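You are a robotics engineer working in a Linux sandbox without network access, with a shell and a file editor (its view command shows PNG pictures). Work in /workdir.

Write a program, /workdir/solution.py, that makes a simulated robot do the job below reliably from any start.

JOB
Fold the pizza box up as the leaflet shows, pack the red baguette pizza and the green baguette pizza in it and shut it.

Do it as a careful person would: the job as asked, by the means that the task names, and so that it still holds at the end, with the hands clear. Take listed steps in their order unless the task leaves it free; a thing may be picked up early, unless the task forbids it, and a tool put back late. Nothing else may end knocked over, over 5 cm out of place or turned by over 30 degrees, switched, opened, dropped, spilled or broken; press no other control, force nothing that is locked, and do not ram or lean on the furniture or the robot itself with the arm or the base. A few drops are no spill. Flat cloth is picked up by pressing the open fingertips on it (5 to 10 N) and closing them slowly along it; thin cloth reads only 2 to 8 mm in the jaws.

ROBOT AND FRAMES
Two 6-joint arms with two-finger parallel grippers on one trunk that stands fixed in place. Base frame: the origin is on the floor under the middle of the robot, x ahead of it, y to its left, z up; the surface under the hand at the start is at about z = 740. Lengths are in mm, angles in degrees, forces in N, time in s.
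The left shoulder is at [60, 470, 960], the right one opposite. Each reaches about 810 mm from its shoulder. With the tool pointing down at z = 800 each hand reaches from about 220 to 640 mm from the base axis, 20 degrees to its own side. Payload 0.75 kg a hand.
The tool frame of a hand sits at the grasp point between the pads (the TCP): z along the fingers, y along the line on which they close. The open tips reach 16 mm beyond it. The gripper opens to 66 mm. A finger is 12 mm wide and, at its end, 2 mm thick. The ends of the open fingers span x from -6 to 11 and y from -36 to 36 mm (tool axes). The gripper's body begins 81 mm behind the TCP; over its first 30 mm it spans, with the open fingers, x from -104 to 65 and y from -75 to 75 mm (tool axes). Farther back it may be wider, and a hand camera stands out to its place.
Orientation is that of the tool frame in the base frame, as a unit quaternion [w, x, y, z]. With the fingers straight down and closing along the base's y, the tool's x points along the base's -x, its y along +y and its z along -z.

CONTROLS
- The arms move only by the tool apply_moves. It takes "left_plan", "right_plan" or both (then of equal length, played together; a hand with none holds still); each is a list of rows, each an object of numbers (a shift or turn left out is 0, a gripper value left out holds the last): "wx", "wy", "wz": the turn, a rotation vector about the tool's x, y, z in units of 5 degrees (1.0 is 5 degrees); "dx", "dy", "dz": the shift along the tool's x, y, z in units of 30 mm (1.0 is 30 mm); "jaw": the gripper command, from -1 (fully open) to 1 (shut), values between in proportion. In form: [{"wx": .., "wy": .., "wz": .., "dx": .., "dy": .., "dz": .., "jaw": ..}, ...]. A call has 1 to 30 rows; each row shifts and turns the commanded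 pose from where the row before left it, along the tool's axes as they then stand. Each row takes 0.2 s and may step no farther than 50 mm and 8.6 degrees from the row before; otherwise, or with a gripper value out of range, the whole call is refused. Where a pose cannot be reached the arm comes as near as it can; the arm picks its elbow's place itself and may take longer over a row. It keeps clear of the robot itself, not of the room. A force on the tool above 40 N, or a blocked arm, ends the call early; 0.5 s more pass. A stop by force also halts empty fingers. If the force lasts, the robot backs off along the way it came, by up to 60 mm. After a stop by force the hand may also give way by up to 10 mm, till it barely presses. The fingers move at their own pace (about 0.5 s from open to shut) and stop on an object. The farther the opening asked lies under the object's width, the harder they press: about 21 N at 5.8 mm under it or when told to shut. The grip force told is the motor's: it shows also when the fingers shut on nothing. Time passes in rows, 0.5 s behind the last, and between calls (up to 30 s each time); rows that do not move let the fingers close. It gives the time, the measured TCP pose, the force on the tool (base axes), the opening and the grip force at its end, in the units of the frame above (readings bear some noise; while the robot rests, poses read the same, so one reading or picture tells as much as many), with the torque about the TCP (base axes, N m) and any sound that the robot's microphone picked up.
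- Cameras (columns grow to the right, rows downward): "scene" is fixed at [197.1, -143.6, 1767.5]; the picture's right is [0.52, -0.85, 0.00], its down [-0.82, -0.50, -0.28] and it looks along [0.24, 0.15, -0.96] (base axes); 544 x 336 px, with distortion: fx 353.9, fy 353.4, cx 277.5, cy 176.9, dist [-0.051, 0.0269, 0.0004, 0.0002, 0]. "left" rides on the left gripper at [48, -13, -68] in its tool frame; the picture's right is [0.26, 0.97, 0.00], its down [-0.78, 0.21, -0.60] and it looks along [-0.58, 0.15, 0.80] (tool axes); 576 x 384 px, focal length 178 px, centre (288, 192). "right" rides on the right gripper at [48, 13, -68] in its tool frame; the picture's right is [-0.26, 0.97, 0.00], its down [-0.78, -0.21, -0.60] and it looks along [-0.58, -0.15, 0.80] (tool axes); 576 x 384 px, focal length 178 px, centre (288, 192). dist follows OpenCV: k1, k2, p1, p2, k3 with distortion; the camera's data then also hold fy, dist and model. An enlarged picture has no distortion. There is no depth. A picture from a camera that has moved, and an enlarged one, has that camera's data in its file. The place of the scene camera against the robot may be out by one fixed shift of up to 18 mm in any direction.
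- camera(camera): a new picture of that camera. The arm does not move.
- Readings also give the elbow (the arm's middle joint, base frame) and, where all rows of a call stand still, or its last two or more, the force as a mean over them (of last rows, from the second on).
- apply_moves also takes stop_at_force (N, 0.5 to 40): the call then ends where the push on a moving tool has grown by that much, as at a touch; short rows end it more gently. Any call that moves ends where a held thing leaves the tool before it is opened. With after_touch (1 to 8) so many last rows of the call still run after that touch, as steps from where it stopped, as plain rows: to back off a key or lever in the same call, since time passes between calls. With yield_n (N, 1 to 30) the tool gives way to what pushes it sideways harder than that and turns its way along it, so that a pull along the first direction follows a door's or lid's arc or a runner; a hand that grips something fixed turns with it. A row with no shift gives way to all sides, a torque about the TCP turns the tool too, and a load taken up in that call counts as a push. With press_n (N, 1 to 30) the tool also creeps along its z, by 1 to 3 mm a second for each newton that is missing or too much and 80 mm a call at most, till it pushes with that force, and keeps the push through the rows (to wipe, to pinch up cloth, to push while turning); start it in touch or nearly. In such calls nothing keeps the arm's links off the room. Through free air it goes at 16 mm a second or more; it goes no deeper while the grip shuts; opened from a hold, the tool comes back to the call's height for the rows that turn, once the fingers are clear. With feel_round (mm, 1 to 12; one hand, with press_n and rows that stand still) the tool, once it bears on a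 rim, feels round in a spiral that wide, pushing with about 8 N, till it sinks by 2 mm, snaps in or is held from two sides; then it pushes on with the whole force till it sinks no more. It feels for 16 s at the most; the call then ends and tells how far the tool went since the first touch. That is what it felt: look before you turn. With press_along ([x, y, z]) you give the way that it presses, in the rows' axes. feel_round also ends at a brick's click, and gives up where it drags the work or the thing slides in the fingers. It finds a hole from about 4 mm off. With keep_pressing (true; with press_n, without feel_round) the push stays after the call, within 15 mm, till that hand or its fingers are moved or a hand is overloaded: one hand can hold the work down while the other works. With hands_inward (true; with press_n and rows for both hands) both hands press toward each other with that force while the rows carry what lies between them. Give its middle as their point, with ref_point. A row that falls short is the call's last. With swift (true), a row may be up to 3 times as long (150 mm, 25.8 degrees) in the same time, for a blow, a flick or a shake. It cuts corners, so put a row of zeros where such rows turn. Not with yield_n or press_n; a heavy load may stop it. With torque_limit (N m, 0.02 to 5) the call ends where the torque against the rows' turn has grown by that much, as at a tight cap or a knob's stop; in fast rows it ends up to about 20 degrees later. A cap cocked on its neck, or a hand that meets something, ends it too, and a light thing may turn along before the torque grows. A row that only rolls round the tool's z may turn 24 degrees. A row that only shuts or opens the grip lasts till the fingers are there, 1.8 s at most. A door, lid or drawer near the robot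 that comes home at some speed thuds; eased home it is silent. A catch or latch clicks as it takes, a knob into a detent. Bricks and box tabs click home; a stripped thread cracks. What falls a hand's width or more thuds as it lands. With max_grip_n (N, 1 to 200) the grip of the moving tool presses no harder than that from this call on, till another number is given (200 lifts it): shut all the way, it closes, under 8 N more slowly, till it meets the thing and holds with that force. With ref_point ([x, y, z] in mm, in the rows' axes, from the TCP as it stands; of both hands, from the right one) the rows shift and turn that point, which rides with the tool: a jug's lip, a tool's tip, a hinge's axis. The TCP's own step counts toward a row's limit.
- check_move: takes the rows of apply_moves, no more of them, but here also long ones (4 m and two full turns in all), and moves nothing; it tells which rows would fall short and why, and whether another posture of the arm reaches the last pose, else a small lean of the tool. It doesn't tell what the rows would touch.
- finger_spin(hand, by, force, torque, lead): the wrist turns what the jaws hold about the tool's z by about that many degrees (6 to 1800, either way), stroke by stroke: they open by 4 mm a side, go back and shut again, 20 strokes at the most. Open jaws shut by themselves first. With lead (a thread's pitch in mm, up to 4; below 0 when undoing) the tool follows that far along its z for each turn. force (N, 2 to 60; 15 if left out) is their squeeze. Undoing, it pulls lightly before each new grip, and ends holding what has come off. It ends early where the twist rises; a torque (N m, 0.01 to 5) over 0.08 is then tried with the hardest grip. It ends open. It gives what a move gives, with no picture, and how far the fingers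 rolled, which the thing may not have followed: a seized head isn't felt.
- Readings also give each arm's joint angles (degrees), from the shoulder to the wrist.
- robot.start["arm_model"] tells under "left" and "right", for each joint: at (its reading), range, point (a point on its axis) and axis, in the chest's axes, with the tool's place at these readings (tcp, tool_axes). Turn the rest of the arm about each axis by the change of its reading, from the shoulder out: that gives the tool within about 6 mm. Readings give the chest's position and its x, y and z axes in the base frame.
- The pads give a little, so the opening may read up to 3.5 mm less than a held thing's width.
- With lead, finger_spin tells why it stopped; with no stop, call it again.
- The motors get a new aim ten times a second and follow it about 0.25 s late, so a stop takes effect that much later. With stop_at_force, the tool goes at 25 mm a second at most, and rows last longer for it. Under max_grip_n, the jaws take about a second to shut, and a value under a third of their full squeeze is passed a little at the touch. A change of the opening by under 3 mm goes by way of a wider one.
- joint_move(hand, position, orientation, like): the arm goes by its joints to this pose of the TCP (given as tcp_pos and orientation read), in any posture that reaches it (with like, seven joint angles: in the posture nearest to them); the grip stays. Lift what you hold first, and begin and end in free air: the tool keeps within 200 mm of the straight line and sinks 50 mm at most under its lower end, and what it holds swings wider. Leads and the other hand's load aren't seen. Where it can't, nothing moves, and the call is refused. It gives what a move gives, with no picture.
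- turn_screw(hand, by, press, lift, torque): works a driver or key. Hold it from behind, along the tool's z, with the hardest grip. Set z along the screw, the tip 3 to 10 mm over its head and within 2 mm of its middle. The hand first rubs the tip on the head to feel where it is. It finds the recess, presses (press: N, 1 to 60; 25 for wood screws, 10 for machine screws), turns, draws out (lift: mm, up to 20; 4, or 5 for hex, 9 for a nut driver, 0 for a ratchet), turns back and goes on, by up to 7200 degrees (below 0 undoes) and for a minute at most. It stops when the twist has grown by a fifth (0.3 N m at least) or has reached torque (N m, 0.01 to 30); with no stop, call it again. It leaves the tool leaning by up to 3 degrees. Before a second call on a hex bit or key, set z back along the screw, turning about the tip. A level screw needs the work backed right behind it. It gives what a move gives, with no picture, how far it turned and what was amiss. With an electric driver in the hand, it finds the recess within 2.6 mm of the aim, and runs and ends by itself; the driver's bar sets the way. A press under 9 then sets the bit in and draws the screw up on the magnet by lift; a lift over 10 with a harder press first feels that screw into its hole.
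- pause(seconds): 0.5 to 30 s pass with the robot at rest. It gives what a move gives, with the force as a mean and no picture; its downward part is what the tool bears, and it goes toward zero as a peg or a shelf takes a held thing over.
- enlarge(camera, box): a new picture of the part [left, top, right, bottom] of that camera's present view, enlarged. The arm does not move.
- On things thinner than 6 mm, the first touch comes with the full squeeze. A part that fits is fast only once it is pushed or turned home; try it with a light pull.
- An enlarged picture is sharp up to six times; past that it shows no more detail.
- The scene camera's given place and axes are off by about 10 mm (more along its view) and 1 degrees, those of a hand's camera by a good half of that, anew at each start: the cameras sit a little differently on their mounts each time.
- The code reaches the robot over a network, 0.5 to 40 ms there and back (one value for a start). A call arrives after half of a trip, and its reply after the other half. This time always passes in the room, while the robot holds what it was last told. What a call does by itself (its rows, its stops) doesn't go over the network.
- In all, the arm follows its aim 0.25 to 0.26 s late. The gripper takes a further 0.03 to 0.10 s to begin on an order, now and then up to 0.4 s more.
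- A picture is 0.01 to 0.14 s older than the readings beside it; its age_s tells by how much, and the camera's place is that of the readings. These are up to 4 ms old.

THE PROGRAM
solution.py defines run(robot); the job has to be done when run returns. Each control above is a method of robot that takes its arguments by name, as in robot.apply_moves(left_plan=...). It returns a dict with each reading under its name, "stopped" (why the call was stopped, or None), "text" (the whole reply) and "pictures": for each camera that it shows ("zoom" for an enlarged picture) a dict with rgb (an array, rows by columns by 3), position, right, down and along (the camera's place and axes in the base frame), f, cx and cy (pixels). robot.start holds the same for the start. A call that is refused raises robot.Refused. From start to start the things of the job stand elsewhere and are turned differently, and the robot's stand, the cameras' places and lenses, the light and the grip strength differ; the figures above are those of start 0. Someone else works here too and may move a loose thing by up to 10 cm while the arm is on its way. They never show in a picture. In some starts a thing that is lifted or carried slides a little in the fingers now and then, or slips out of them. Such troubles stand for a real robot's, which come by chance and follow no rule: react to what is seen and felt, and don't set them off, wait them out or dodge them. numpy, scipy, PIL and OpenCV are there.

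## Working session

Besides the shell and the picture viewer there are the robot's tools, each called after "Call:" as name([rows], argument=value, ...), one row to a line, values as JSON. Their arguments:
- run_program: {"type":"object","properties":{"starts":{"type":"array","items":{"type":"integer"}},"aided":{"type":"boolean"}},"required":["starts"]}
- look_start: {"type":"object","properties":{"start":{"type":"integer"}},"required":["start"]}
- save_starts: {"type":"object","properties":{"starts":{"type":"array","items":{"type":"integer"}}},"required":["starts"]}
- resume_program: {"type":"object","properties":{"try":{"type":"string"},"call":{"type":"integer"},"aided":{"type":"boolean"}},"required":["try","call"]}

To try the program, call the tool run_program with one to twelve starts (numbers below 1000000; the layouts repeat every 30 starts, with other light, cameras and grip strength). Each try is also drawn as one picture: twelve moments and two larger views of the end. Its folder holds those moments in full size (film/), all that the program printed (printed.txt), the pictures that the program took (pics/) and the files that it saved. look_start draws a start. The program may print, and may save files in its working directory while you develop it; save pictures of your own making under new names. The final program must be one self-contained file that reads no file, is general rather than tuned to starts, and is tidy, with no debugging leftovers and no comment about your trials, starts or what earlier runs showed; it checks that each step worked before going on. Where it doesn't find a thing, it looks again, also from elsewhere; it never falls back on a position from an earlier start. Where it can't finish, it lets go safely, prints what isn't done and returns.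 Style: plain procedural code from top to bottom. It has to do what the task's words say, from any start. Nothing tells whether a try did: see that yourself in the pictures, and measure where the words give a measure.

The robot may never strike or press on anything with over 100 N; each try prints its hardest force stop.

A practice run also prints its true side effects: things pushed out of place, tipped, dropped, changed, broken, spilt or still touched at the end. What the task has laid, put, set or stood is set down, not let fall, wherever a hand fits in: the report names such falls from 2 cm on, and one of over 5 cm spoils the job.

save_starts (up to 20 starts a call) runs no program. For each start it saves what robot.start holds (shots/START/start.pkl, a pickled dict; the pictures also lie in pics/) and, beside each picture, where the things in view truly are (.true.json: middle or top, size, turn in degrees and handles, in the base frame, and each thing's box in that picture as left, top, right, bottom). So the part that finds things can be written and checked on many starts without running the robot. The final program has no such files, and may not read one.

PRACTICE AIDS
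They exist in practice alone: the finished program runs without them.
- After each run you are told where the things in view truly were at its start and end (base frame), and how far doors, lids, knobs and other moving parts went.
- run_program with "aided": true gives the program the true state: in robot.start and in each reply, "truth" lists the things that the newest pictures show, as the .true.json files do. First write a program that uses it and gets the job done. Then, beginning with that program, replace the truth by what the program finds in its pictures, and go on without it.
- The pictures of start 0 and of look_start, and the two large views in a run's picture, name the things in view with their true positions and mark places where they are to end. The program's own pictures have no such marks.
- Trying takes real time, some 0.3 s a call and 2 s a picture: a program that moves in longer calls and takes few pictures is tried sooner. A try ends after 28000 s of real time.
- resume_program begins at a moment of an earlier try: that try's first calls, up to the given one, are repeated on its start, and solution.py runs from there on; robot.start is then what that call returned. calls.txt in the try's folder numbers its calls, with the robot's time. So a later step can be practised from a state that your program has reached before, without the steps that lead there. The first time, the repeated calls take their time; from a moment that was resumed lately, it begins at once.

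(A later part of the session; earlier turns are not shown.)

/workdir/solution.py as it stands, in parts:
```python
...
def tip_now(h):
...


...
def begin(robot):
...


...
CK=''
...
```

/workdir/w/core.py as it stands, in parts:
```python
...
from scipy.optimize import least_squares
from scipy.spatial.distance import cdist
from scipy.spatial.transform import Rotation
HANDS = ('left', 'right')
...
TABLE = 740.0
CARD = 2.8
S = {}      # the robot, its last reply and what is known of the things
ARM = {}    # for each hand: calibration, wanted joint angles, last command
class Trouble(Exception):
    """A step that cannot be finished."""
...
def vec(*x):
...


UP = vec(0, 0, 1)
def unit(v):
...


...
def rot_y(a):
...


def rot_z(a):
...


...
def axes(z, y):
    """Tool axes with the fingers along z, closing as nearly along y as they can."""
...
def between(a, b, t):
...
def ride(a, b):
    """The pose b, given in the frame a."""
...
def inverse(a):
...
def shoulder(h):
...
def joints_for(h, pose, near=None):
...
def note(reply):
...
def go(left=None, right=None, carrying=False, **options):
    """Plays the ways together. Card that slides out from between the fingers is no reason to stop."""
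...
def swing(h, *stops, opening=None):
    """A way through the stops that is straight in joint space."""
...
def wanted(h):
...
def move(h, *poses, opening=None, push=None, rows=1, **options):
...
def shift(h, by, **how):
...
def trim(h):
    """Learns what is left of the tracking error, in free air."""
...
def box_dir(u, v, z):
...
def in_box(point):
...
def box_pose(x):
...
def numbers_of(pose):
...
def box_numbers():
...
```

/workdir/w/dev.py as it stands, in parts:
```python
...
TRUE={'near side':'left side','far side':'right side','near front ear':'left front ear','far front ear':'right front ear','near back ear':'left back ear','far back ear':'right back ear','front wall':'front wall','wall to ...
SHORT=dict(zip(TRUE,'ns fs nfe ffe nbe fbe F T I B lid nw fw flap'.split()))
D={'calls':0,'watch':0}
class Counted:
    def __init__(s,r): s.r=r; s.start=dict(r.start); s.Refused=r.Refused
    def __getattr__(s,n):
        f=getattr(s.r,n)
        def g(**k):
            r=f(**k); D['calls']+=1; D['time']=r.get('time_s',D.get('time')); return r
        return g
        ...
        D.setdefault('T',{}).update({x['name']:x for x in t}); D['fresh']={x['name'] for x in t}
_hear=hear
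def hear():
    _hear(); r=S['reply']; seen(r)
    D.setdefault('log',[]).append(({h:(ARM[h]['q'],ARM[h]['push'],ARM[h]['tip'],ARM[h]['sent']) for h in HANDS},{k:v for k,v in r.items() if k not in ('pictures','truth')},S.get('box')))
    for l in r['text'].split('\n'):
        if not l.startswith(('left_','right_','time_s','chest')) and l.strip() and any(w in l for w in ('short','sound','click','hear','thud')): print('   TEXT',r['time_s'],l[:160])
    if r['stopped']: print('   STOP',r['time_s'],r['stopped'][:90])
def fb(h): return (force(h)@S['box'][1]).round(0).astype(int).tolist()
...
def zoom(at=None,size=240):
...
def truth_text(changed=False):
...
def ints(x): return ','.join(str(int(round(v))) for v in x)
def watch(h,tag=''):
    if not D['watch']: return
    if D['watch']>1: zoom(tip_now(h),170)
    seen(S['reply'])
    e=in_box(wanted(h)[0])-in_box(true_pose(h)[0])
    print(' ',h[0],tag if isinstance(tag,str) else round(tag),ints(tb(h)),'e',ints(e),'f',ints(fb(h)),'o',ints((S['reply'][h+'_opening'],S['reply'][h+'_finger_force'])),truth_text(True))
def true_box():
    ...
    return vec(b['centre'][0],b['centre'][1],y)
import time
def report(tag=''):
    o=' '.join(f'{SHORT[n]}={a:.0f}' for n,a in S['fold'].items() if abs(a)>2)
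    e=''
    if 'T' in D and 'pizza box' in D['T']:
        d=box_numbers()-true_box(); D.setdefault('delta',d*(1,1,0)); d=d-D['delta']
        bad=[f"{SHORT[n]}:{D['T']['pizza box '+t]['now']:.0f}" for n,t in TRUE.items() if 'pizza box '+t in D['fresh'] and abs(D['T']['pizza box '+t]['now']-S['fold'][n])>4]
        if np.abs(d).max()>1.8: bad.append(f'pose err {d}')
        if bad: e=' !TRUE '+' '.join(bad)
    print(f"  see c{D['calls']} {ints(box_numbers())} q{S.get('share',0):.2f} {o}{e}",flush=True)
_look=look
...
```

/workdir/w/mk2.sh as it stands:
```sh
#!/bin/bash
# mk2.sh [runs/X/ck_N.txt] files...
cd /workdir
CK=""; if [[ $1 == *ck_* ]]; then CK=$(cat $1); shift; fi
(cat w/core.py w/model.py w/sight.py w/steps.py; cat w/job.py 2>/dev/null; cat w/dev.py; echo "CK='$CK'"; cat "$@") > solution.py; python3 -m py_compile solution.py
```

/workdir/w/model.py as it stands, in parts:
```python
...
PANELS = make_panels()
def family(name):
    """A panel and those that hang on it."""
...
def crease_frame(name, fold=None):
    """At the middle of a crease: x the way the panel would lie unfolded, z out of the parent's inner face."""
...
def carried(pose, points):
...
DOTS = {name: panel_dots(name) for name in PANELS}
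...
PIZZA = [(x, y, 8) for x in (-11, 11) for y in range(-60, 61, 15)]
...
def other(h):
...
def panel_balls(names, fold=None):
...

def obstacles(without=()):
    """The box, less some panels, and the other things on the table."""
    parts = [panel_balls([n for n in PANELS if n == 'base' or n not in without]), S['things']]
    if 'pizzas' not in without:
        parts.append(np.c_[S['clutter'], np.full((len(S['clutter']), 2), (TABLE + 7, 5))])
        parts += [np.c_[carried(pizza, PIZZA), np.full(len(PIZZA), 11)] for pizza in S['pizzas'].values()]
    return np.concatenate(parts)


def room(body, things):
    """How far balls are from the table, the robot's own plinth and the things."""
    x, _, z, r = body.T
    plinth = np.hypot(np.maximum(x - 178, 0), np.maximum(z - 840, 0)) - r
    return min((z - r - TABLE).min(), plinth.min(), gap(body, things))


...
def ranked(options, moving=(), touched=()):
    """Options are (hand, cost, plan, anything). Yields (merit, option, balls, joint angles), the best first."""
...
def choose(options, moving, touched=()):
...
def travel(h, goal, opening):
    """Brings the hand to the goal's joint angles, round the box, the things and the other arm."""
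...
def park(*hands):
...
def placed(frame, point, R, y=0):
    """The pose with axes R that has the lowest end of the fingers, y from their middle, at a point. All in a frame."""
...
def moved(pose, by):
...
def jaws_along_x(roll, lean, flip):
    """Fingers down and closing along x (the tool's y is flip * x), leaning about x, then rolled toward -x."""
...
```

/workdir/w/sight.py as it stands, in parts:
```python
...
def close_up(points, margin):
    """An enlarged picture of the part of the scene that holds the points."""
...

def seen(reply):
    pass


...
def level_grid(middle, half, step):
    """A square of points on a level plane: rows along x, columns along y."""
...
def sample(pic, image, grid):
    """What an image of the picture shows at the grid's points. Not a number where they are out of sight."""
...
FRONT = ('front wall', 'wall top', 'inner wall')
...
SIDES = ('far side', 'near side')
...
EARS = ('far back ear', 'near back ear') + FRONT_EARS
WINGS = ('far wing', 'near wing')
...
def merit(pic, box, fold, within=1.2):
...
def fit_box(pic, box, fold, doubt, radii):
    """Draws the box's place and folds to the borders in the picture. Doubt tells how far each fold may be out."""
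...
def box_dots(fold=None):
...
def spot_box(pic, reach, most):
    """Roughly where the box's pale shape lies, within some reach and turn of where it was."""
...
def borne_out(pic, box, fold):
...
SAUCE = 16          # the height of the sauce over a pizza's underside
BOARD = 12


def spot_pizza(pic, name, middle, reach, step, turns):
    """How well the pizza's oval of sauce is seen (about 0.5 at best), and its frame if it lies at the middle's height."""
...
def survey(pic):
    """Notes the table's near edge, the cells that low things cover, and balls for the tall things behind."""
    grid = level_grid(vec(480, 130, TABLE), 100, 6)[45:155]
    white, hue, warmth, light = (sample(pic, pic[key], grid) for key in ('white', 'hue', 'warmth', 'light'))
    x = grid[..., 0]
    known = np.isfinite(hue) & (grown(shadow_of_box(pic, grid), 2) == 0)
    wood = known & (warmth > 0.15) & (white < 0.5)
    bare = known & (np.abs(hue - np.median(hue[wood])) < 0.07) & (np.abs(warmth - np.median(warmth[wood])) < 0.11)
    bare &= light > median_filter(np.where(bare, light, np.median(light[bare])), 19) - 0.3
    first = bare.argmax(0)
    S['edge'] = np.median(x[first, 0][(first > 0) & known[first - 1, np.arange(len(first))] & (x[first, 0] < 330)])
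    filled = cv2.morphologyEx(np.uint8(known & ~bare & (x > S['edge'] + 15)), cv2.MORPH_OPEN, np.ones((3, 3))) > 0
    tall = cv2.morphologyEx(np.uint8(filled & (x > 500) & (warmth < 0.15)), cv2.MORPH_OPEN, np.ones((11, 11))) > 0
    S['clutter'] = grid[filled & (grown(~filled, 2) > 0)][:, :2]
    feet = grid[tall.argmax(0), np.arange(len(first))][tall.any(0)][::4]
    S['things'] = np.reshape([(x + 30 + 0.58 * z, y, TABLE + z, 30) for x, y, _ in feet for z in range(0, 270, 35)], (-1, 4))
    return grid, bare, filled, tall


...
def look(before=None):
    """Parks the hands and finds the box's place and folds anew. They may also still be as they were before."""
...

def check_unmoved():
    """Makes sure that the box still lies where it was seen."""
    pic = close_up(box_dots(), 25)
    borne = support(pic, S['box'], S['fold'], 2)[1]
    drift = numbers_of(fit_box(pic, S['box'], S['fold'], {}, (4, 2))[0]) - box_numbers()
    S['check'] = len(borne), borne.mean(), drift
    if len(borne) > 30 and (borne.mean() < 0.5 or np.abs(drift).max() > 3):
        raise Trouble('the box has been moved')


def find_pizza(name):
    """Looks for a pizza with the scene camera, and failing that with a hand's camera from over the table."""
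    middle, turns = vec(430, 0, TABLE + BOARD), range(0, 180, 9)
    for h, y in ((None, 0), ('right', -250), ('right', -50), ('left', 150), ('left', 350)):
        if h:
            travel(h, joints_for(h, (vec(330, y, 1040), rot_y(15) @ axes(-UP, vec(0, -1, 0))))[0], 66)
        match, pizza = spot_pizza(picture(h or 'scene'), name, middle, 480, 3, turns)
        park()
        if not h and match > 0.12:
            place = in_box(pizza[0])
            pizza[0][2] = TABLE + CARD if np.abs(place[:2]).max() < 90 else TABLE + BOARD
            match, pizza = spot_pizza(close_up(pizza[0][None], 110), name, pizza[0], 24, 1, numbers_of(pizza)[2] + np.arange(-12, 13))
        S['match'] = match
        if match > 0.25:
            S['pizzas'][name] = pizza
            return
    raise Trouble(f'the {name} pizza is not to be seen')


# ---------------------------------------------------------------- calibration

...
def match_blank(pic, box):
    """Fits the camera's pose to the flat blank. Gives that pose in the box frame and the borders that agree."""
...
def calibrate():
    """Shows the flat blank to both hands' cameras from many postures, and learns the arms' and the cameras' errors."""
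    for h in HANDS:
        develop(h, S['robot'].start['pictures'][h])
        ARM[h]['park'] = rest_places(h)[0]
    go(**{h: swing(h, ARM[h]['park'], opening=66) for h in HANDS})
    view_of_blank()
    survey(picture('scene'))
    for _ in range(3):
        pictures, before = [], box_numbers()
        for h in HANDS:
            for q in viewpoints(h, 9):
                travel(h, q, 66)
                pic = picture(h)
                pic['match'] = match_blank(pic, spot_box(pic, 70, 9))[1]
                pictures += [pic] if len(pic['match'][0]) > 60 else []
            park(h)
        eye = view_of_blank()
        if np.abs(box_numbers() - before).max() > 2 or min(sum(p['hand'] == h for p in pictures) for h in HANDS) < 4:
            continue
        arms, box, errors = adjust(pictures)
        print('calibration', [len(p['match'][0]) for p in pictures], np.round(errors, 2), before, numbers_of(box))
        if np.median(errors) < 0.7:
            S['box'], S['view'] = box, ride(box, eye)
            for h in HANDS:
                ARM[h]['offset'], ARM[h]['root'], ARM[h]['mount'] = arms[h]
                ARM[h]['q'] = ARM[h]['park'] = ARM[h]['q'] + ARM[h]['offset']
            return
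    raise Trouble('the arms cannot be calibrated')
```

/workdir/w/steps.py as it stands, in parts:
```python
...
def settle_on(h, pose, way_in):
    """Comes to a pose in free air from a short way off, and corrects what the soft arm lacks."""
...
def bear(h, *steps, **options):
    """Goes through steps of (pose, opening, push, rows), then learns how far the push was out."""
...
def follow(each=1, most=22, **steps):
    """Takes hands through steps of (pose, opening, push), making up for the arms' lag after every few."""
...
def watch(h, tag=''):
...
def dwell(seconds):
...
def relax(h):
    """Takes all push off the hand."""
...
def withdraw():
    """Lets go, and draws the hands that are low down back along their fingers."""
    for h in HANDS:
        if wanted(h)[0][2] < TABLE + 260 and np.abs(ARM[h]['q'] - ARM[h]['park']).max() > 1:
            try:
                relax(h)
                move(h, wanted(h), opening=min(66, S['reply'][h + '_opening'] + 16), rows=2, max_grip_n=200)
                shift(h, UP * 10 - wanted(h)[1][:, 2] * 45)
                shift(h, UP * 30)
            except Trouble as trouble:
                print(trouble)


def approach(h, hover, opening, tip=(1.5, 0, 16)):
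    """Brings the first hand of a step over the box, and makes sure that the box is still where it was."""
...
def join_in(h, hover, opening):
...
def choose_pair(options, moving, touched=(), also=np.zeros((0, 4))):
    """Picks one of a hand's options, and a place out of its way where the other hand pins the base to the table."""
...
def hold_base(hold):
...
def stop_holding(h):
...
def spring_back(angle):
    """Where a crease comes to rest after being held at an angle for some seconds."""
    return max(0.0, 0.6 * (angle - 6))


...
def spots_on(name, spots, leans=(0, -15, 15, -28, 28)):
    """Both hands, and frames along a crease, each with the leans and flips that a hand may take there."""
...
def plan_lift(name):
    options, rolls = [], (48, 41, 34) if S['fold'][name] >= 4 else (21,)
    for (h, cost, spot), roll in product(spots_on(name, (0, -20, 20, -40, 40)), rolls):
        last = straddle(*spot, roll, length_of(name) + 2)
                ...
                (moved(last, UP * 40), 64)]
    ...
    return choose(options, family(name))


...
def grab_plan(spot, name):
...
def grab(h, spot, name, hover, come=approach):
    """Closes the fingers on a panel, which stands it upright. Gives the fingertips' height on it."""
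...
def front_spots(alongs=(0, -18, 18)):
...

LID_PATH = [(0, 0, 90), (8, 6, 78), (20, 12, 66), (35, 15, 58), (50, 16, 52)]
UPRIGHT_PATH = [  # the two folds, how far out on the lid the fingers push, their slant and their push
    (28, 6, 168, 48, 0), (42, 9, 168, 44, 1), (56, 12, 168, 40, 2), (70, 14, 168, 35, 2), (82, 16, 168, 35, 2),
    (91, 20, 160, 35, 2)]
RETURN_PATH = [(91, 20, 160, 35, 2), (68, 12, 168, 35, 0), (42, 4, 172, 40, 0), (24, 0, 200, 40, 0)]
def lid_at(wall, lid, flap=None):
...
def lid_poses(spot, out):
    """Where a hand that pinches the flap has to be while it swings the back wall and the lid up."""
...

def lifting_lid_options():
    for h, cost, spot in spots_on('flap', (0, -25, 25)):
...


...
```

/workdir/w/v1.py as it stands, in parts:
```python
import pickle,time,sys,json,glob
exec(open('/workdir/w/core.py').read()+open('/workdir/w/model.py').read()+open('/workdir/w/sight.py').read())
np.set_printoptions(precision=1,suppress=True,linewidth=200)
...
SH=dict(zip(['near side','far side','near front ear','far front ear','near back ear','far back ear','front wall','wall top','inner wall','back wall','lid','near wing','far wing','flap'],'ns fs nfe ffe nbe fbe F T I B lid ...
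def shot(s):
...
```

```bash
cd /workdir; python3 - <<'E'
s=open('w/steps.py').read()
a=s.index("def lifting_lid_options(")
s=s[:a]+'''def plan_lid_lift():
    options = [(h, cost, grab_plan(spot, 'flap') + [(pose, 0) for pose in lid_poses(spot, 19)[1:]], spot)
               for h, cost, spot in spots_on('flap', (0, -25, 25))]
    return choose_pair(options, LID, also=panel_balls(LID, lid_at(50, 16)))


def lift_lid(chosen):
    """Lifts the lid off the table by its flap, so far that a finger gets under it afterwards."""
    _, (_, (h, _, _, spot), _, hover), hold = chosen
    hold_base(hold)
    poses = lid_poses(spot, grab(h, spot, 'flap', hover, join_in))
    follow(2, **{h: [(pose, None, np.zeros(3)) for pose in poses[1:] + poses[-1:]]})
    dwell(5)
    watch(h, 'held')
    move(h, poses[-2], poses[-3])
    move(h, poses[-3], opening=60, rows=3)
    shift(h, -poses[-3][1][:, 2] * 50)
    S['fold'].update(lid_at(25, 3))
    stop_holding(other(h))


def lid_pushing_options(then):
    """From behind, the shut fingers push the lid upright, and then along a further path."""
    wall, lid = S['fold']['back wall'], S['fold']['lid']
    path = [(wall - 12, lid, 168, 48, 0)] + [row for row in UPRIGHT_PATH if row[0] > min(wall, 80)] + then
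    for h, along, lean, flip in product(HANDS, (0, -25, 25), (0, -15, 15, -30, 30), (1, -1)):
        frame, steps = ride(crease_frame('back wall'), (vec(0, along, 0), np.eye(3))), []
        for wall, lid, out, slant, push in path:
            R = rot_y(-wall - lid)
            point = rot_y(-wall) @ vec(53.2, 0, 0) + R @ vec(out, 0, -1.4)
            steps.append((placed(frame, point, jaws_along_x(-slant, lean, flip), -flip), 0, frame[1] @ R[:, 2] * push))
        plan = [(moved(steps[0][0], frame[1] @ vec(40, 0, 15)), 0)] + [step[:2] for step in steps[::2]]
        yield h, abs(lean) / 10 + abs(along) / 15, plan, steps


def plan_lid():
    return choose_pair(lid_pushing_options(RETURN_PATH), LID, also=panel_balls(LID, lid_at(91, 20)))


def raise_lid(chosen):
    _, (_, (h, _, _, steps), _, hover), hold = chosen
    hold_base(hold)
    join_in(h, hover, 0)
    move(h, steps[0][0])
    follow(2, **{h: steps[1:-3]})
    dwell(8)
    watch(h, 'held')
    follow(3, **{h: steps[-3:]})
    S['fold'].update(lid_at(40, 8))
    stop_holding(other(h))


SHUT_PATH = [(91, 25, 130, 35, 3), (91, 35, 112, 35, 3), (91, 45, 100, 35, 4), (90, 55, 93, 35, 4), (90, 65, 88, 35, 4),
             (90, 65, 88, 35, 4), (90, 66, 88, 35, 4), (90, 67, 88, 35, 5), (90, 71, 87, 35, 6), (90, 75, 86, 35, 7),
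             (90, 79, 85, 35, 8), (90, 82, 85, 35, 8), (90, 85, 85, 35, 8), (90, 90, 85, 35, 9)]
TUCK_PATH = [  # the fingertips' place before and over the front wall, their slant and their push
    (34, 86, 28, 0), (10, 85, 28, 0), (-5, 80, 30, 2), (-18, 75, 34, 3), (-17, 68, 38, 3), (-16, 63, 40, 3),
    (-15, 61, 42, 3), (-14, 61, 42, 3), (20, 70, 42, 0), (30, 80, 42, 0)]


def plan_shutting():
    """Chooses how one hand lowers the lid, and how the other holds the front wall and then tucks the flap in."""
    lower, clamps, tucks = choose(lid_pushing_options(SHUT_PATH), LID), [], []
    for h, cost, (frame, lean, flip) in front_spots((0, -25, 25)):
        if h != lower[1][0]:
            pose = placed(frame, vec(-3.3, 0, 20), jaws_along_x(0, lean, flip))
            clamps.append((h, cost, [(moved(pose, UP * 55), 28), (pose, 28)], pose))
            steps = [(placed(frame, vec(x, 0, z), jaws_along_x(-slant, lean, flip), -flip * 2.2), 0, -frame[1][:, 0] * push)
                     for x, z, slant, push in TUCK_PATH]
            tucks.append((h, cost, [(moved(steps[0][0], box_dir(0, -20, 0)), 0)] + [step[:2] for step in steps], steps))
    clamp, tuck = choose(clamps, FRONT), choose(tucks, LID)
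    return min(lower[0], clamp[0], tuck[0]), lower, clamp, tuck


def shut_lid(chosen):
    (_, (h, _, _, steps), _, hover), (_, (g, _, _, clamp), _, over), (_, (_, _, _, tuck), _, ready) = chosen[1:]
    approach(g, over, 28)
    settle_on(g, clamp, UP * 45)
    move(g, clamp, opening=12, rows=2)
    move(g, clamp, opening=0, rows=4, push=-UP * 3)
    watch(g, 'clamps')
    join_in(h, hover, 0)
    move(h, steps[0][0])
    follow(2, **{h: steps[1:-13]})
    move(g, wanted(g), opening=24, push=np.zeros(3), rows=2)
    shift(g, UP * 45)
    shift(g, box_dir(0, -60, 0), opening=0)
    go(**{g: swing(g, ready)})
    settle_on(g, tuck[0][0], box_dir(0, -8, 0))
    follow(**{h: steps[-13:-9]})
    follow(**{h: steps[-9:] + steps[-1:], g: tuck[1:]})
    S['fold'].update(lid_at(90, 92, 87), **dict.fromkeys(WINGS, 88))
    dwell(15)
    watch(h, 'held')
    relax(h)
    shift(h, -wanted(h)[1][:, 2] * 50)
    watch(h, 'off')


# ---------------------------------------------------------------- the pizzas
# A pizza's frame lies in the middle of its underside, with x across it and y along it.

PLACES = [(vec(s * 31, 4, CARD), rot_z(0)) for s in (1, -1)] + [(vec(0, 4 + s * 31, CARD), rot_z(90)) for s in (1, -1)]


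def fits_in(place):
    """Whether a pizza at this place in the box lies flat and leaves room for the wings, the flap and the other pizza."""
    u, v, z = carried(place, [(x, y, 0) for x, y in product((-12, 12), (-70, 70))]).T
    apart = [cdist(carried(place, PIZZA), carried(packed, PIZZA)).min() for packed in S['packed'].values()]
    return np.abs(u).max() < 81 and v.min() > -77 and v.max() < 90 and z.max() < 9 and min(apart, default=99) > 24


def carrying_ways(name, place):
    options = []
    for h, lean, roll, flip, about in product(HANDS, (0, -12, 12, -24, 24, -36, 36), (0, -8, 8), (1, -1), (0, 180)):
        take, put = (placed(frame, vec(0, 7 * np.tan(np.radians(lean)), 3 + abs(roll) / 2), jaws_along_x(roll, lean, flip))
                     for frame in (S['pizzas'][name], ride(S['box'], (place[0], place[1] @ rot_z(about)))))
        plan = [(moved(take, UP * 85), 58), (take, 58), (moved(take, UP * 85), 43), (moved(put, UP * 95), 43), (put, 54)]
        options.append((h, abs(lean) / 10 + abs(roll), plan, None))
    return ranked(options, touched=['pizzas'])


def plan_pack(name):
    """Chooses a free place in the box that leaves one within reach for the other pizza."""
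    found = []
    for k, place in enumerate(PLACES):
        for entry in islice(carrying_ways(name, place) if fits_in(place) else (), 1):
            after = [next(carrying_ways(n, PLACES[k ^ 1]), [-2])[0] for n in S['pizzas'] if n != name]
            found.append((min([entry[0]] + after), *entry[1:]))
    if not found:
        raise Trouble(f'no hand can carry the {name} pizza into the box')
    return max(found, key=lambda entry: entry[0])


def inspect_pizza(h, name):
    """Looks at a pizza from two places over it, which also tells how high it lies."""
    here, pics = wanted(h), []
    for aside in (40, 0):
        move(h, moved(here, unit((shoulder(h) - here[0]) * (1, 1, 0)) * aside))
        pics.append(picture(h))
    spot = lambda pizza, reach: spot_pizza(pics[1], name, pizza[0], reach, 1, numbers_of(pizza)[2] + np.arange(-15, 16))
    first, pizza = spot(S['pizzas'][name], 30)
    if first < 0.2:
        raise Trouble(f'the {name} pizza is not where it should be')
    strip = lambda pic, z: sample(pic, pic['light'], carried(pizza, level_grid(UP * (SAUCE + z - pizza[0][2]), 60, 1)[48:73]))
    z = min(np.arange(TABLE - 4, TABLE + 45), key=lambda z: np.nanstd(strip(pics[0], z) - strip(pics[1], z)))
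    S['z'] = z
    level = min((TABLE + CARD * (np.abs(in_box(pizza[0])).max() < 90), TABLE + BOARD), key=lambda level: abs(level - z))
    match, pizza = spot((vec(*pizza[0][:2], level if abs(level - z) < 7 else z), pizza[1]), 14)
    if match < 0.25:
        raise Trouble(f'the {name} pizza is not where it should be')
    S['match'] = match
    S['pizzas'][name] = pizza


def holds_pizza(h):
    return 34 < S['reply'][h + '_opening'] < 48


def set_down(h, pose):
    move(h, moved(pose, UP * 12), rows=5, carrying=True)
    trim(h)
    for push in (2, 6):
        bear(h, (pose, None, -UP * push, 3))
        watch(h, 'set')
    move(h, pose, opening=54, push=np.zeros(3), rows=3, max_grip_n=200)
    ARM[h]['extra'] = np.zeros(3)
    shift(h, UP * 95, rows=4)


def pack(chosen, name):
    _, (h, _, plan, _), _, hover = chosen
    (take, _), _, (over, _), (put, _) = plan[1:]
    grip = ride(inverse(S['pizzas'][name]), take)
    join_in(h, hover, 58)
    inspect_pizza(h, name)
    take = ride(S['pizzas'][name], grip)
    settle_on(h, moved(take, UP * 22), UP * 10)
    move(h, take, rows=3)
    watch(h, 'down')
    move(h, take, opening=0, rows=8, max_grip_n=12)
    watch(h, 'grip')
    if not holds_pizza(h):
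        raise Trouble(f'the fingers missed the {name} pizza')
    try:
        move(h, moved(take, UP * 10), moved(take, UP * 85), rows=3, carrying=True)
        move(h, over, rows=8, carrying=True)
        trim(h)
        check_unmoved()
    except Trouble:
        if holds_pizza(h):
            move(h, moved(take, UP * 85), rows=8, carrying=True)
            set_down(h, take)
        raise
    set_down(h, put)
    S['pizzas'][name] = ride(put, inverse(grip))
    inspect_pizza(h, name)
    place = ride(inverse(S['box']), S['pizzas'][name])
    if fits_in(place):
        S['packed'][name] = place
        del S['pizzas'][name]
'''
s=s.replace("LID_PATH = [(0, 0, 90)","LID = family('back wall')\nLID_PATH = [(0, 0, 90)")
open('w/steps.py','w').write(s)

s=open('w/sight.py').read()
a=s.index("def check_unmoved"); b=s.index("# ---------------------------------------------------------------- calibration")
s=s[:a]+'''def check_unmoved():
    """Makes sure that the box still lies where it was seen."""
    pic, fold = close_up(box_dots(), 60), S['fold']
    box = fit_box(pic, S['box'], fold, {}, (5, 3, 2))[0]
    if borne_out(pic, box, fold) < 0.6:
        box = max(box, fit_box(pic, spot_box(pic, 120, 30), fold, {}, (8, 5, 3, 2))[0], key=lambda box: merit(pic, box, fold))
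    S['check'] = borne_out(pic, S['box'], fold), borne_out(pic, box, fold), numbers_of(box) - box_numbers()
    if np.abs(numbers_of(box) - box_numbers()).max() > 3 and merit(pic, box, fold) > merit(pic, S['box'], fold) + 15:
        raise Trouble('the box has been moved')


def find_pizza(name):
    """Looks for a pizza with the scene camera, and failing that with a hand's camera from over the table."""
    for h, y in ((None, 0), ('right', -280), ('right', -60), ('left', 120), ('left', 340)):
        if h:
            travel(h, joints_for(h, (vec(330, y, 1030), axes(-UP, vec(0, 1, 0))))[0], 66)
        match, pizza = spot_pizza(picture(h or 'scene'), name, vec(430, 0, TABLE + BOARD), 480, 3, range(0, 180, 9))
        park()
        if not h and match > 0.15:
            match, pizza = spot_pizza(close_up(pizza[0][None], 110), name, pizza[0], 24, 1, numbers_of(pizza)[2] + np.arange(-12, 13))
        S['match'] = match
        if match > 0.25:
            S['pizzas'][name] = pizza
            return
    raise Trouble(f'the {name} pizza is not to be seen')


'''+s[b:]
open('w/sight.py','w').write(s)
s=open('w/model.py').read()
a=s.index("def obstacles("); b=s.index("def room(")
s=s[:a]+'''def low_things():
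    pizzas = [np.c_[carried(pizza, PIZZA), np.full(len(PIZZA), 11)] for pizza in S['pizzas'].values()]
    return np.concatenate([np.c_[S['clutter'], np.full((len(S['clutter']), 2), (TABLE + 7, 5))]] + pizzas)


def obstacles(without=()):
    """The box, less some panels, and the other things on the table."""
    box = panel_balls([n for n in PANELS if n == 'base' or n not in without])
    return np.concatenate([box, S['things']] + ([] if 'pizzas' in without else [low_things()]))


'''+s[b:]
open('w/model.py','w').write(s)
E
cat > w/job.py <<'E'


# ---------------------------------------------------------------- the job

HANDY = vec(400, 100, 0)    # the place of the box that suits both arms best
AMPLE = 8                   # a merit that needs no bettering


def remoteness(box):
    return np.linalg.norm((numbers_of(box) - HANDY) * (1, 1, 2)) / 25


STATIONS = sorted(map(box_pose, product(range(355, 476, 15), range(55, 281, 15), range(-30, 31, 10))), key=remoteness)


def worth_of(box, plan, details):
    """How well a step could be done with the box at a place."""
    here, S['box'] = S['box'], box
    try:
        return min(plan(*details)[0], AMPLE) - remoteness(box)
    except Trouble:
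        return -99
    finally:
        S['box'] = here


def free_stations():
    """The places to which the box can slide without touching anything or leaving the table."""
    dots = in_box(box_dots())
    things = np.r_[S['things'], low_things()]
    tree = cKDTree(things[:, :3])

    def clearance(box):
        points = carried(box, dots)
        distance, k = tree.query(points, distance_upper_bound=60)
        return min((distance - np.r_[things[:, 3], 0][k]).min(), points[:, 0].min() - 175)

    least = min(clearance(S['box']) - 1, 8)
    for box in STATIONS:
        on_table = carried(box, DOTS['base'])[:, 0].min() > S['edge'] + 3
        if on_table and clearance(box) > 12 and all(clearance(between(S['box'], box, t)) > least for t in (0.3, 0.6)):
            yield box


def make_room(plan, details):
    """Slides the box to a place where a step can be done clearly better, if there is one."""
    best, goal = worth_of(S['box'], plan, details) + 2.5, None
    if best >= AMPLE or max(S['fold'][name] for name in SIDES) < 50:
        return
    survey(picture('scene'))
    for k, box in enumerate(free_stations()):
        if best >= AMPLE - remoteness(box) or k > (12 if best > -50 else 150):
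            break
        worth = worth_of(box, plan, details)
        if worth > best and worth_of(S['box'], plan_drag, [box]) > -99:
            best, goal = worth, box
    if goal:
        attempt(plan_drag, drag, goal)


def attempt(plan, step, *details):
    """Does a step, gets clear if it fails, and looks at what came of it."""
    before = dict(S['fold'])
    try:
        step(plan(*details), *details)
    except (Trouble, S['robot'].Refused) as trouble:
        print(trouble)
        withdraw()
    look(before)


def perform(plan, step, *details):
    make_room(plan, details)
    attempt(plan, step, *details)


def until(done, tries, what):
    """Counts the tries till something is done."""
    for k in range(tries):
        if done():
            return
        yield k
    if not done():
        raise Trouble(what)


def crease(name, angle, enough):
    """Folds a panel over till it stays at enough of an angle by itself."""
    for _ in until(lambda: S['fold'][name] >= enough, 9, f'the {name} does not stay folded'):
        if S['fold'][name] < 27:
            perform(plan_lift, lift, name)
        else:
            perform(plan_bend, bend, name, angle)
E
sed -i 's/^from scipy.spatial.distance import cdist/from scipy.spatial import cKDTree\nfrom scipy.spatial.distance import cdist/' w/core.py
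cat > w/feas.py <<'E'
# offline planning of the whole job on a layout: feas.py s ...
exec(open('/workdir/w/v1.py').read()); exec(open('/workdir/w/steps.py').read()+open('/workdir/w/job.py').read())
def setup(s):
    pic,T=shot(s); S['box']=box_pose((420,100,0)); S['box']=spot_box(pic,220,60)
    eye,m=match_blank(pic,S['box']); b=T['pizza box']; S['box']=box_pose((*b['centre'][:2],b['yaw'])); pic['eye']=ride(S['box'],eye)
    _survey(pic); S['packed']={}
    b=T['serving board']; P=box_pose((*b['centre'][:2],b['yaw']))
    ring=[(x,y,0) for x in np.linspace(-70,70,24) for y in (-95,95)]+[(x,y,0) for x in (-70,70) for y in np.linspace(-95,95,32)]
    S['clutter']=np.r_[S['clutter'][S['clutter'][:,1]>S['box'][0][1]+200],carried(P,ring)[:,:2]]
    for n in ('red','green'):
        t=T[n+' baguette pizza']; S['pizzas'][n]=(vec(*t['centre'][:2],752),rot_z(t['yaw']))
    S['reply']={'left_opening':66,'right_opening':66}
_survey=survey
survey=lambda p:0
picture=lambda c:0
OUT=[]
def attempt(plan,step,*d):
    try: c=plan(*d)
    except Trouble: OUT.append(f'\033[0m[{plan.__name__[5:]} FAILS]'); return
    if step is drag: S['box']=d[0]; OUT.append('>>%d,%d,%d'%tuple(np.round(box_numbers()))); return
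    h=c[1][0] if isinstance(c[1][0],str) else c[1][1][0]
    OUT.append(f"{SH.get(d[0],d[0][0]) if d else plan.__name__[5:9]}:{h[0]}{c[0]:.0f}")
def job():
    F=S['fold']
    for n in sorted(SIDES,key=lambda n:-worth_of(S['box'],plan_lift,[n])):
        perform(plan_lift,lift,n); F[n]=7; perform(plan_lift,lift,n); F[n]=33; perform(plan_bend,bend,n,145); F[n]=84
    for n in EARS: perform(plan_ear,fold_ear,n); F[n]=92
    for n in SIDES: perform(plan_bend,bend,n,90)
    perform(plan_lift,lift,'inner wall'); F['inner wall']=4
    perform(plan_front,raise_front); F['front wall']=50
    perform(plan_wall,fold_wall); F.update(zip(FRONT,(90,90,90)))
    perform(plan_easing,ease_tabs); perform(plan_seating,seat_tabs)
    for n in WINGS+('flap',):
        F[n]=7; perform(plan_lift,lift,n); F[n]=33; perform(plan_bend,bend,n,145 if n!='flap' else 108); F[n]=84 if n!='flap' else 62
    perform(plan_lid_lift,lift_lid); F.update(lid_at(25,3)); perform(plan_lid,raise_lid); F.update(lid_at(38,8))
    perform(plan_pack,pack,'red'); perform(plan_shutting,shut_lid)
if __name__=='__main__':
  for s in map(int,sys.argv[1:]):
    t=time.process_time(); setup(s); OUT[:]=['%d: %d,%d,%d e%d'%(s,*np.round(box_numbers()),S['edge'])]; job(); print(*OUT,'%.0fs'%(time.process_time()-t),flush=True)
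E
export OMP_NUM_THREADS=1 OPENBLAS_NUM_THREADS=1; (timeout 500 python3 w/feas.py 22 0 2 > /tmp/f1.txt 2>&1 &  timeout 500 python3 w/feas.py 7 6 > /tmp/f2.txt 2>&1; wait); cat /tmp/f1.txt /tmp/f2.txt
```

```text
Traceback (most recent call last):
  File "/workdir/w/feas.py", line 39, in <module>
    t=time.process_time(); setup(s); OUT[:]=['%d: %d,%d,%d e%d'%(s,*np.round(box_numbers()),S['edge'])]; job(); print(*OUT,'%.0fs'%(time.process_time()-t),flush=True)
                           ~~~~~^^^
  File "/workdir/w/feas.py", line 7, in setup
    b=T['serving board']; P=box_pose((*b['centre'][:2],b['yaw']))
      ~^^^^^^^^^^^^^^^^^
KeyError: 'serving board'
7: 454,203,0 e222 fs:l10 fs:l7 fs:l5 ns:l12 ns:l12 ns:l11 >>415,190,10 fbe:l6 nbe:l6 >>415,205,-10 ffe:r-6 >>415,190,10 nfe:r9 fs:l12 ns:l12 I:l6 fron:r9 >>415,100,-10 wall:r9 easi:l10 seat:l12 fw:l7 fw:l7 nw:l12 nw:l12 flap:l12 flap:l12 lid_:l9 lid:l9 r:l6 shut:l6 30s
6: 484,218,-5 e258 ns:l12 ns:l12 ns:l7 >>400,220,0 fs:l12 fs:l10 fs:l11 fbe:l4 nbe:l4 >>385,220,-20 ffe:r2 >>385,220,10 nfe:r7 fs:l12 ns:l12 I:l9 >>385,220,-20 fron:r8 >>385,115,0 wall:r8 easi:l12 seat:l12 fw:l10 fw:l9 >>415,115,0 nw:l12 nw:l12 flap:l12 flap:l12 lid_:l6 lid:l6 >>385,115,-10 r:r7 shut:l6 61s
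```

```bash
cd /workdir; cat >> w/job.py <<'E'


def fold_sides():
    for name in sorted(SIDES, key=lambda name: -worth_of(S['box'], plan_lift, [name])):
        crease(name, 145, 74)


def fold_ears():
    for name in EARS:
        for _ in until(lambda: S['fold'][name] > 65, 4, f'the {name} does not stay folded'):
            crease(PANELS[name][0], 90, 58)
            perform(plan_ear, fold_ear, name)


def stand_sides():
    """The sides sag as the ears are folded, but the front wall only closes over the ears of upright sides."""
    for name in SIDES * 2:
        if S['fold'][name] < 82:
            perform(plan_bend, bend, name, 90)


def wall_doubled():
    return S['fold']['front wall'] > 78 and S['fold']['wall top'] + S['fold']['inner wall'] > 160


def fold_front():
    for _ in until(lambda: wall_doubled() and S['clicks'] >= 2, 10, 'the front wall does not lock'):
        if wall_doubled():
            perform(plan_easing, ease_tabs)
            if wall_doubled() and S['clicks'] < 2:
                perform(plan_seating, seat_tabs)
            continue
        stand_sides()
        survey(picture('scene'))
        if S['fold']['front wall'] > 30:
            perform(plan_wall, fold_wall)
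        else:
            perform(plan_lift, lift, 'inner wall')
            perform(plan_front, raise_front)


def fold_lid():
    """The wings and the flap are creased while the table still backs the lid. Then the lid goes up."""
    for name in WINGS:
        crease(name, 145, 74)
    crease('flap', 108, 54)
    for _ in until(lambda: S['fold']['back wall'] > 32, 5, 'the lid does not stay up'):
        if S['fold']['back wall'] < 16:
            perform(plan_lid_lift, lift_lid)
        else:
            perform(plan_lid, raise_lid)


def pack_pizzas():
    for name in PIZZAS:
        for _ in until(lambda: name in S['packed'], 6, f'the {name} pizza does not lie in the box'):
            find_pizza(name)
            perform(plan_pack, pack, name)


def shut_box():
    shut = lambda: S['fold']['back wall'] > 80 and S['fold']['back wall'] + S['fold']['lid'] > 174
    for _ in until(shut, 3, 'the lid does not stay shut'):
        perform(plan_shutting, shut_lid)


STAGES = [('find the blank', calibrate), ('fold the sides up', fold_sides), ('fold the ears in', fold_ears),
          ('fold and lock the front wall', fold_front), ('fold the lid', fold_lid), ('pack the pizzas', pack_pizzas),
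          ('shut the box', shut_box)]


def run(robot):
    done = 0
    try:
        begin(robot)
        for _, stage in STAGES:
            stage()
            done += 1
        print('The box is folded, packed and shut.')
    except (Trouble, robot.Refused) as trouble:
        withdraw()
        print(f"{trouble}. Not done: {', '.join(words for words, _ in STAGES[done:])}.")
E
python3 - <<'E'
def sub(f,*pairs):
    s=open(f).read()
    for a,b in pairs:
        assert s.count(a)==1,(f,s.count(a),a)
        s=s.replace(a,b)
    open(f,'w').write(s)
sub('w/steps.py',
("    return max(0.0, 0.6 * (angle - 6))\n","    return float(np.interp(angle, (10, 24, 58, 145), (0, 6.5, 32, 85)))\n"),
("(48, 41, 34) if S['fold'][name] >= 4 else (21,)","(48, 41, 34) if S['fold'][name] >= 4 and name not in FRONT else (21,)"),
("            except Trouble as trouble:\n                print(trouble)\n\n\ndef approach","            except (Trouble, S['robot'].Refused) as trouble:\n                print(trouble)\n\n\ndef approach"),
)
sub('w/sight.py',
("""    return grid, bare, filled, tall
""","""    for name in set(PIZZAS) - set(S['packed']):
        match, pizza = spot_pizza(pic, name, vec(430, 0, TABLE + BOARD), 480, 3, range(0, 180, 9))
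        if match > 0.2:
            S['pizzas'][name] = pizza
"""),
("BOARD = 12\n","BOARD = 12\nPIZZAS = ('red', 'green')\n"),
('''"""Notes the table's near edge, the cells that low things cover, and balls for the tall things behind."""''','''"""Notes the table's near edge, the outlines of low things, balls for the tall things behind, and the pizzas."""'''),
("""                ARM[h]['q'] = ARM[h]['park'] = ARM[h]['q'] + ARM[h]['offset']
            return
""","""                ARM[h]['q'] = ARM[h]['park'] = ARM[h]['q'] + ARM[h]['offset']
            survey(picture('scene'))
            return
"""),
("        print('calibration', [len(p['match'][0]) for p in pictures], np.round(errors, 2), before, numbers_of(box))\n","        S['calibration'] = len(pictures), np.median(errors), max(errors), numbers_of(box)\n"),
)
sub('w/feas.py',
("    _survey(pic); S['packed']={}\n    b=T['serving board']; P=box_pose((*b['centre'][:2],b['yaw']))\n",
"    S['packed']={'red':0,'green':0}; _survey(pic); S['packed']={}\n    a,b=T['red baguette pizza'],T['green baguette pizza']; b=T.get('serving board',dict(centre=np.add(a['centre'],b['centre'])/2,yaw=a['yaw'])); P=box_pose((*b['centre'][:2],b['yaw']))\n"))
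s=open('w/dev.py').read()
a=s.index("class Counted"); b=s.index("def seen(")
s=s[:a]+'''import time
class Counted:
    def __init__(s,r): s.r=r; s.start=dict(r.start); s.Refused=r.Refused
    def __getattr__(s,n):
        f=getattr(s.r,n)
        def g(**k):
            t=time.time(); D['calls']+=1; r=f(**k); D['time']=r.get('time_s',D.get('time'))
            e=D.setdefault('timing',{}).setdefault(n,[0,0]); e[0]+=1; e[1]+=time.time()-t; return r
        return g
'''+s[b:]
s=s.replace("_hear=hear\ndef hear():\n    _hear(); r=S['reply']; seen(r)","_note=note\ndef note(r):\n    _note(r); seen(r)")
s=s.replace("print('   TEXT',r['time_s'],l[:160])","say('TEXT',l[:120])").replace("print('   STOP',r['time_s'],r['stopped'][:90])","say('STOP',D['calls'],r['stopped'][:70])")
s=s.replace("""    if not D['watch']: return
    if D['watch']>1: zoom(tip_now(h),170)
""","""    if D.get('op') in ZOOM: zoom(tip_now(h),170)
""").replace("    print(' ',h[0],tag if","    log(' ',h[0],tag if")
a=s.index("import time\ndef report")
s=s[:a]+'''ZOOM=(); STOP_AT=None
def log(*a):
    with open('log.txt','a') as f: print(*a,file=f)
_print=print
def print(*a,**k): _print(*a,**k); log(*a)
def say(*a): print('  ',*a)
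def report():
    last=D.setdefault('last',{}); o=' '.join(f'{SHORT[n]}={a:.0f}' for n,a in S['fold'].items() if abs(a-last.get(n,0))>3.5)
    last.update({n:a for n,a in S['fold'].items() if abs(a-last.get(n,0))>3.5}); e=''
    if 'T' in D and 'pizza box' in D['T']:
        d=box_numbers()-true_box(); D.setdefault('delta',d*(1,1,0)); d=d-D['delta']
        bad=[f"{SHORT[n]}:{D['T']['pizza box '+t]['now']:.0f}/{S['fold'][n]:.0f}" for n,t in TRUE.items() if 'pizza box '+t in D['fresh'] and abs(D['T']['pizza box '+t]['now']-S['fold'][n])>4.5]
        if np.abs(d).max()>2.2: bad.append(f'pose {d}')
        if bad: e=' !'+' '.join(bad)
        log('TRUE',truth_text())
    return f"{ints(box_numbers())} q{S.get('share',0)*100:.0f} {o}{e}"
_attempt=attempt
def attempt(plan,step,*d):
    checkpoint(); c=D['calls']; D['op']=step.__name__; tag=[step.__name__.split('_')[-1]]+[SHORT.get(x,x) if isinstance(x,str) else '' for x in d[:1]]
    log('BEGIN',c,*tag)
    def planned(*d):
        e=plan(*d); h=e[1][0] if isinstance(e[1][0],str) else e[1][1][0]; tag.append(f'{h[0]}{e[0]:.0f}'); return e
    try: _attempt(planned,step,*d)
    finally:
        if 'check' in S: log('check',S.pop('check'))
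        print(f'c{c}',*tag,report(),flush=True)
        if step is pack: say('z',S.get('z'),'m%.2f'%S.get('match',0),[numbers_of(p) for p in S['packed'].values()])
    D['ops']=D.get('ops',0)+1
    if STOP_AT and STOP_AT(): raise SystemExit
def checkpoint():
    st={'pictures':{k:dict(v,rgb=v['rgb'].shape) for k,v in S['robot'].start['pictures'].items()}}
    s={k:v for k,v in S.items() if k!='robot'}; s['reply']={k:v for k,v in S['reply'].items() if k not in ('pictures','truth')}
    st=(s,ARM,{k:v for k,v in D.items() if k!='log'},st)
    os.makedirs('ck',exist_ok=True); open(f"ck_{D['calls']}.txt",'w').write(base64.b64encode(zlib.compress(pickle.dumps(st))).decode())
def restore(robot):
    s,a,d,st=pickle.loads(zlib.decompress(base64.b64decode(CK))); S.update(s,robot=robot); ARM.update(a); D.update(d); D['ops']=0
    for v in st['pictures'].values(): v['rgb']=np.zeros(v['rgb'],np.uint8)
    robot.start=st
def first(): pass
def run(robot):
    robot=Counted(robot); t0=time.time()
    try:
        if CK: restore(robot); first()
        else: begin(robot); seen(robot.start); D['stage']=0
        for D['stage'] in range(D['stage'],len(STAGES)):
            STAGES[D['stage']][1]()
            if D['stage']==0: c=S['calibration']; print('cal',c[0],'%.2f %.2f'%c[1:3],ints(c[3]),'edge',S['edge'],list(S['pizzas']),'%.0fs'%(time.time()-t0))
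        print('DONE')
    except SystemExit: checkpoint(); print('halt',D['calls'])
    except Exception as e:
        print('EXC',repr(e),[(f.name,f.lineno) for f in traceback.extract_tb(e.__traceback__)][1:])
        try: zoom(); print(truth_text())
        except Exception: pass
    finally:
        pickle.dump(D.get('log'),open('log.pkl','wb')); log(D.get('timing'))
        print('END %.0fs'%(time.time()-t0),'cpu %.0f'%time.process_time(),'sim',D.get('time'),'calls',D['calls'])
'''
s=s.replace("os.makedirs('ck',exist_ok=True); ","")
open('w/dev.py','w').write(s)
E
echo "" > w/e0.py; w/mk2.sh w/e0.py; python3 -m pyflakes solution.py 2>&1 | head; export OMP_NUM_THREADS=1 OPENBLAS_NUM_THREADS=1;  timeout 200 python3 w/feas.py 22 2
```

```text
python3.13: No module named pyflakes
22: 382,96,2 e264 fs:l11 fs:l11 fs:l12 >>430,100,0 ns:l12 ns:l11 ns:l8 fbe:l11 nbe:l10 >>400,100,0 ffe:r9 nfe:r11 fs:l12 ns:l12 I:r10 fron:r11 wall:r10 easi:l10 seat:l12 fw:l10 fw:l10 >>415,100,0 nw:l12 nw:l12 flap:l12 flap:l12 lid_:l9 lid:l9 >>385,100,-10 r:r5 shut:l6 24s
2: 354,122,-10 e210 fs:l12 fs:l10 fs:l12 >>385,100,-10 ns:l12 ns:l12 ns:l10 fbe:l11 nbe:l11 ffe:r11 nfe:r8 fs:l12 ns:l12 I:r12 fron:r12 wall:r11 easi:l12 seat:l12 fw:l7 fw:l7 nw:l12 nw:l12 flap:l12 flap:l12 lid_:l11 lid:l11 >>400,100,0 r:r-2 shut:l6 15s
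```

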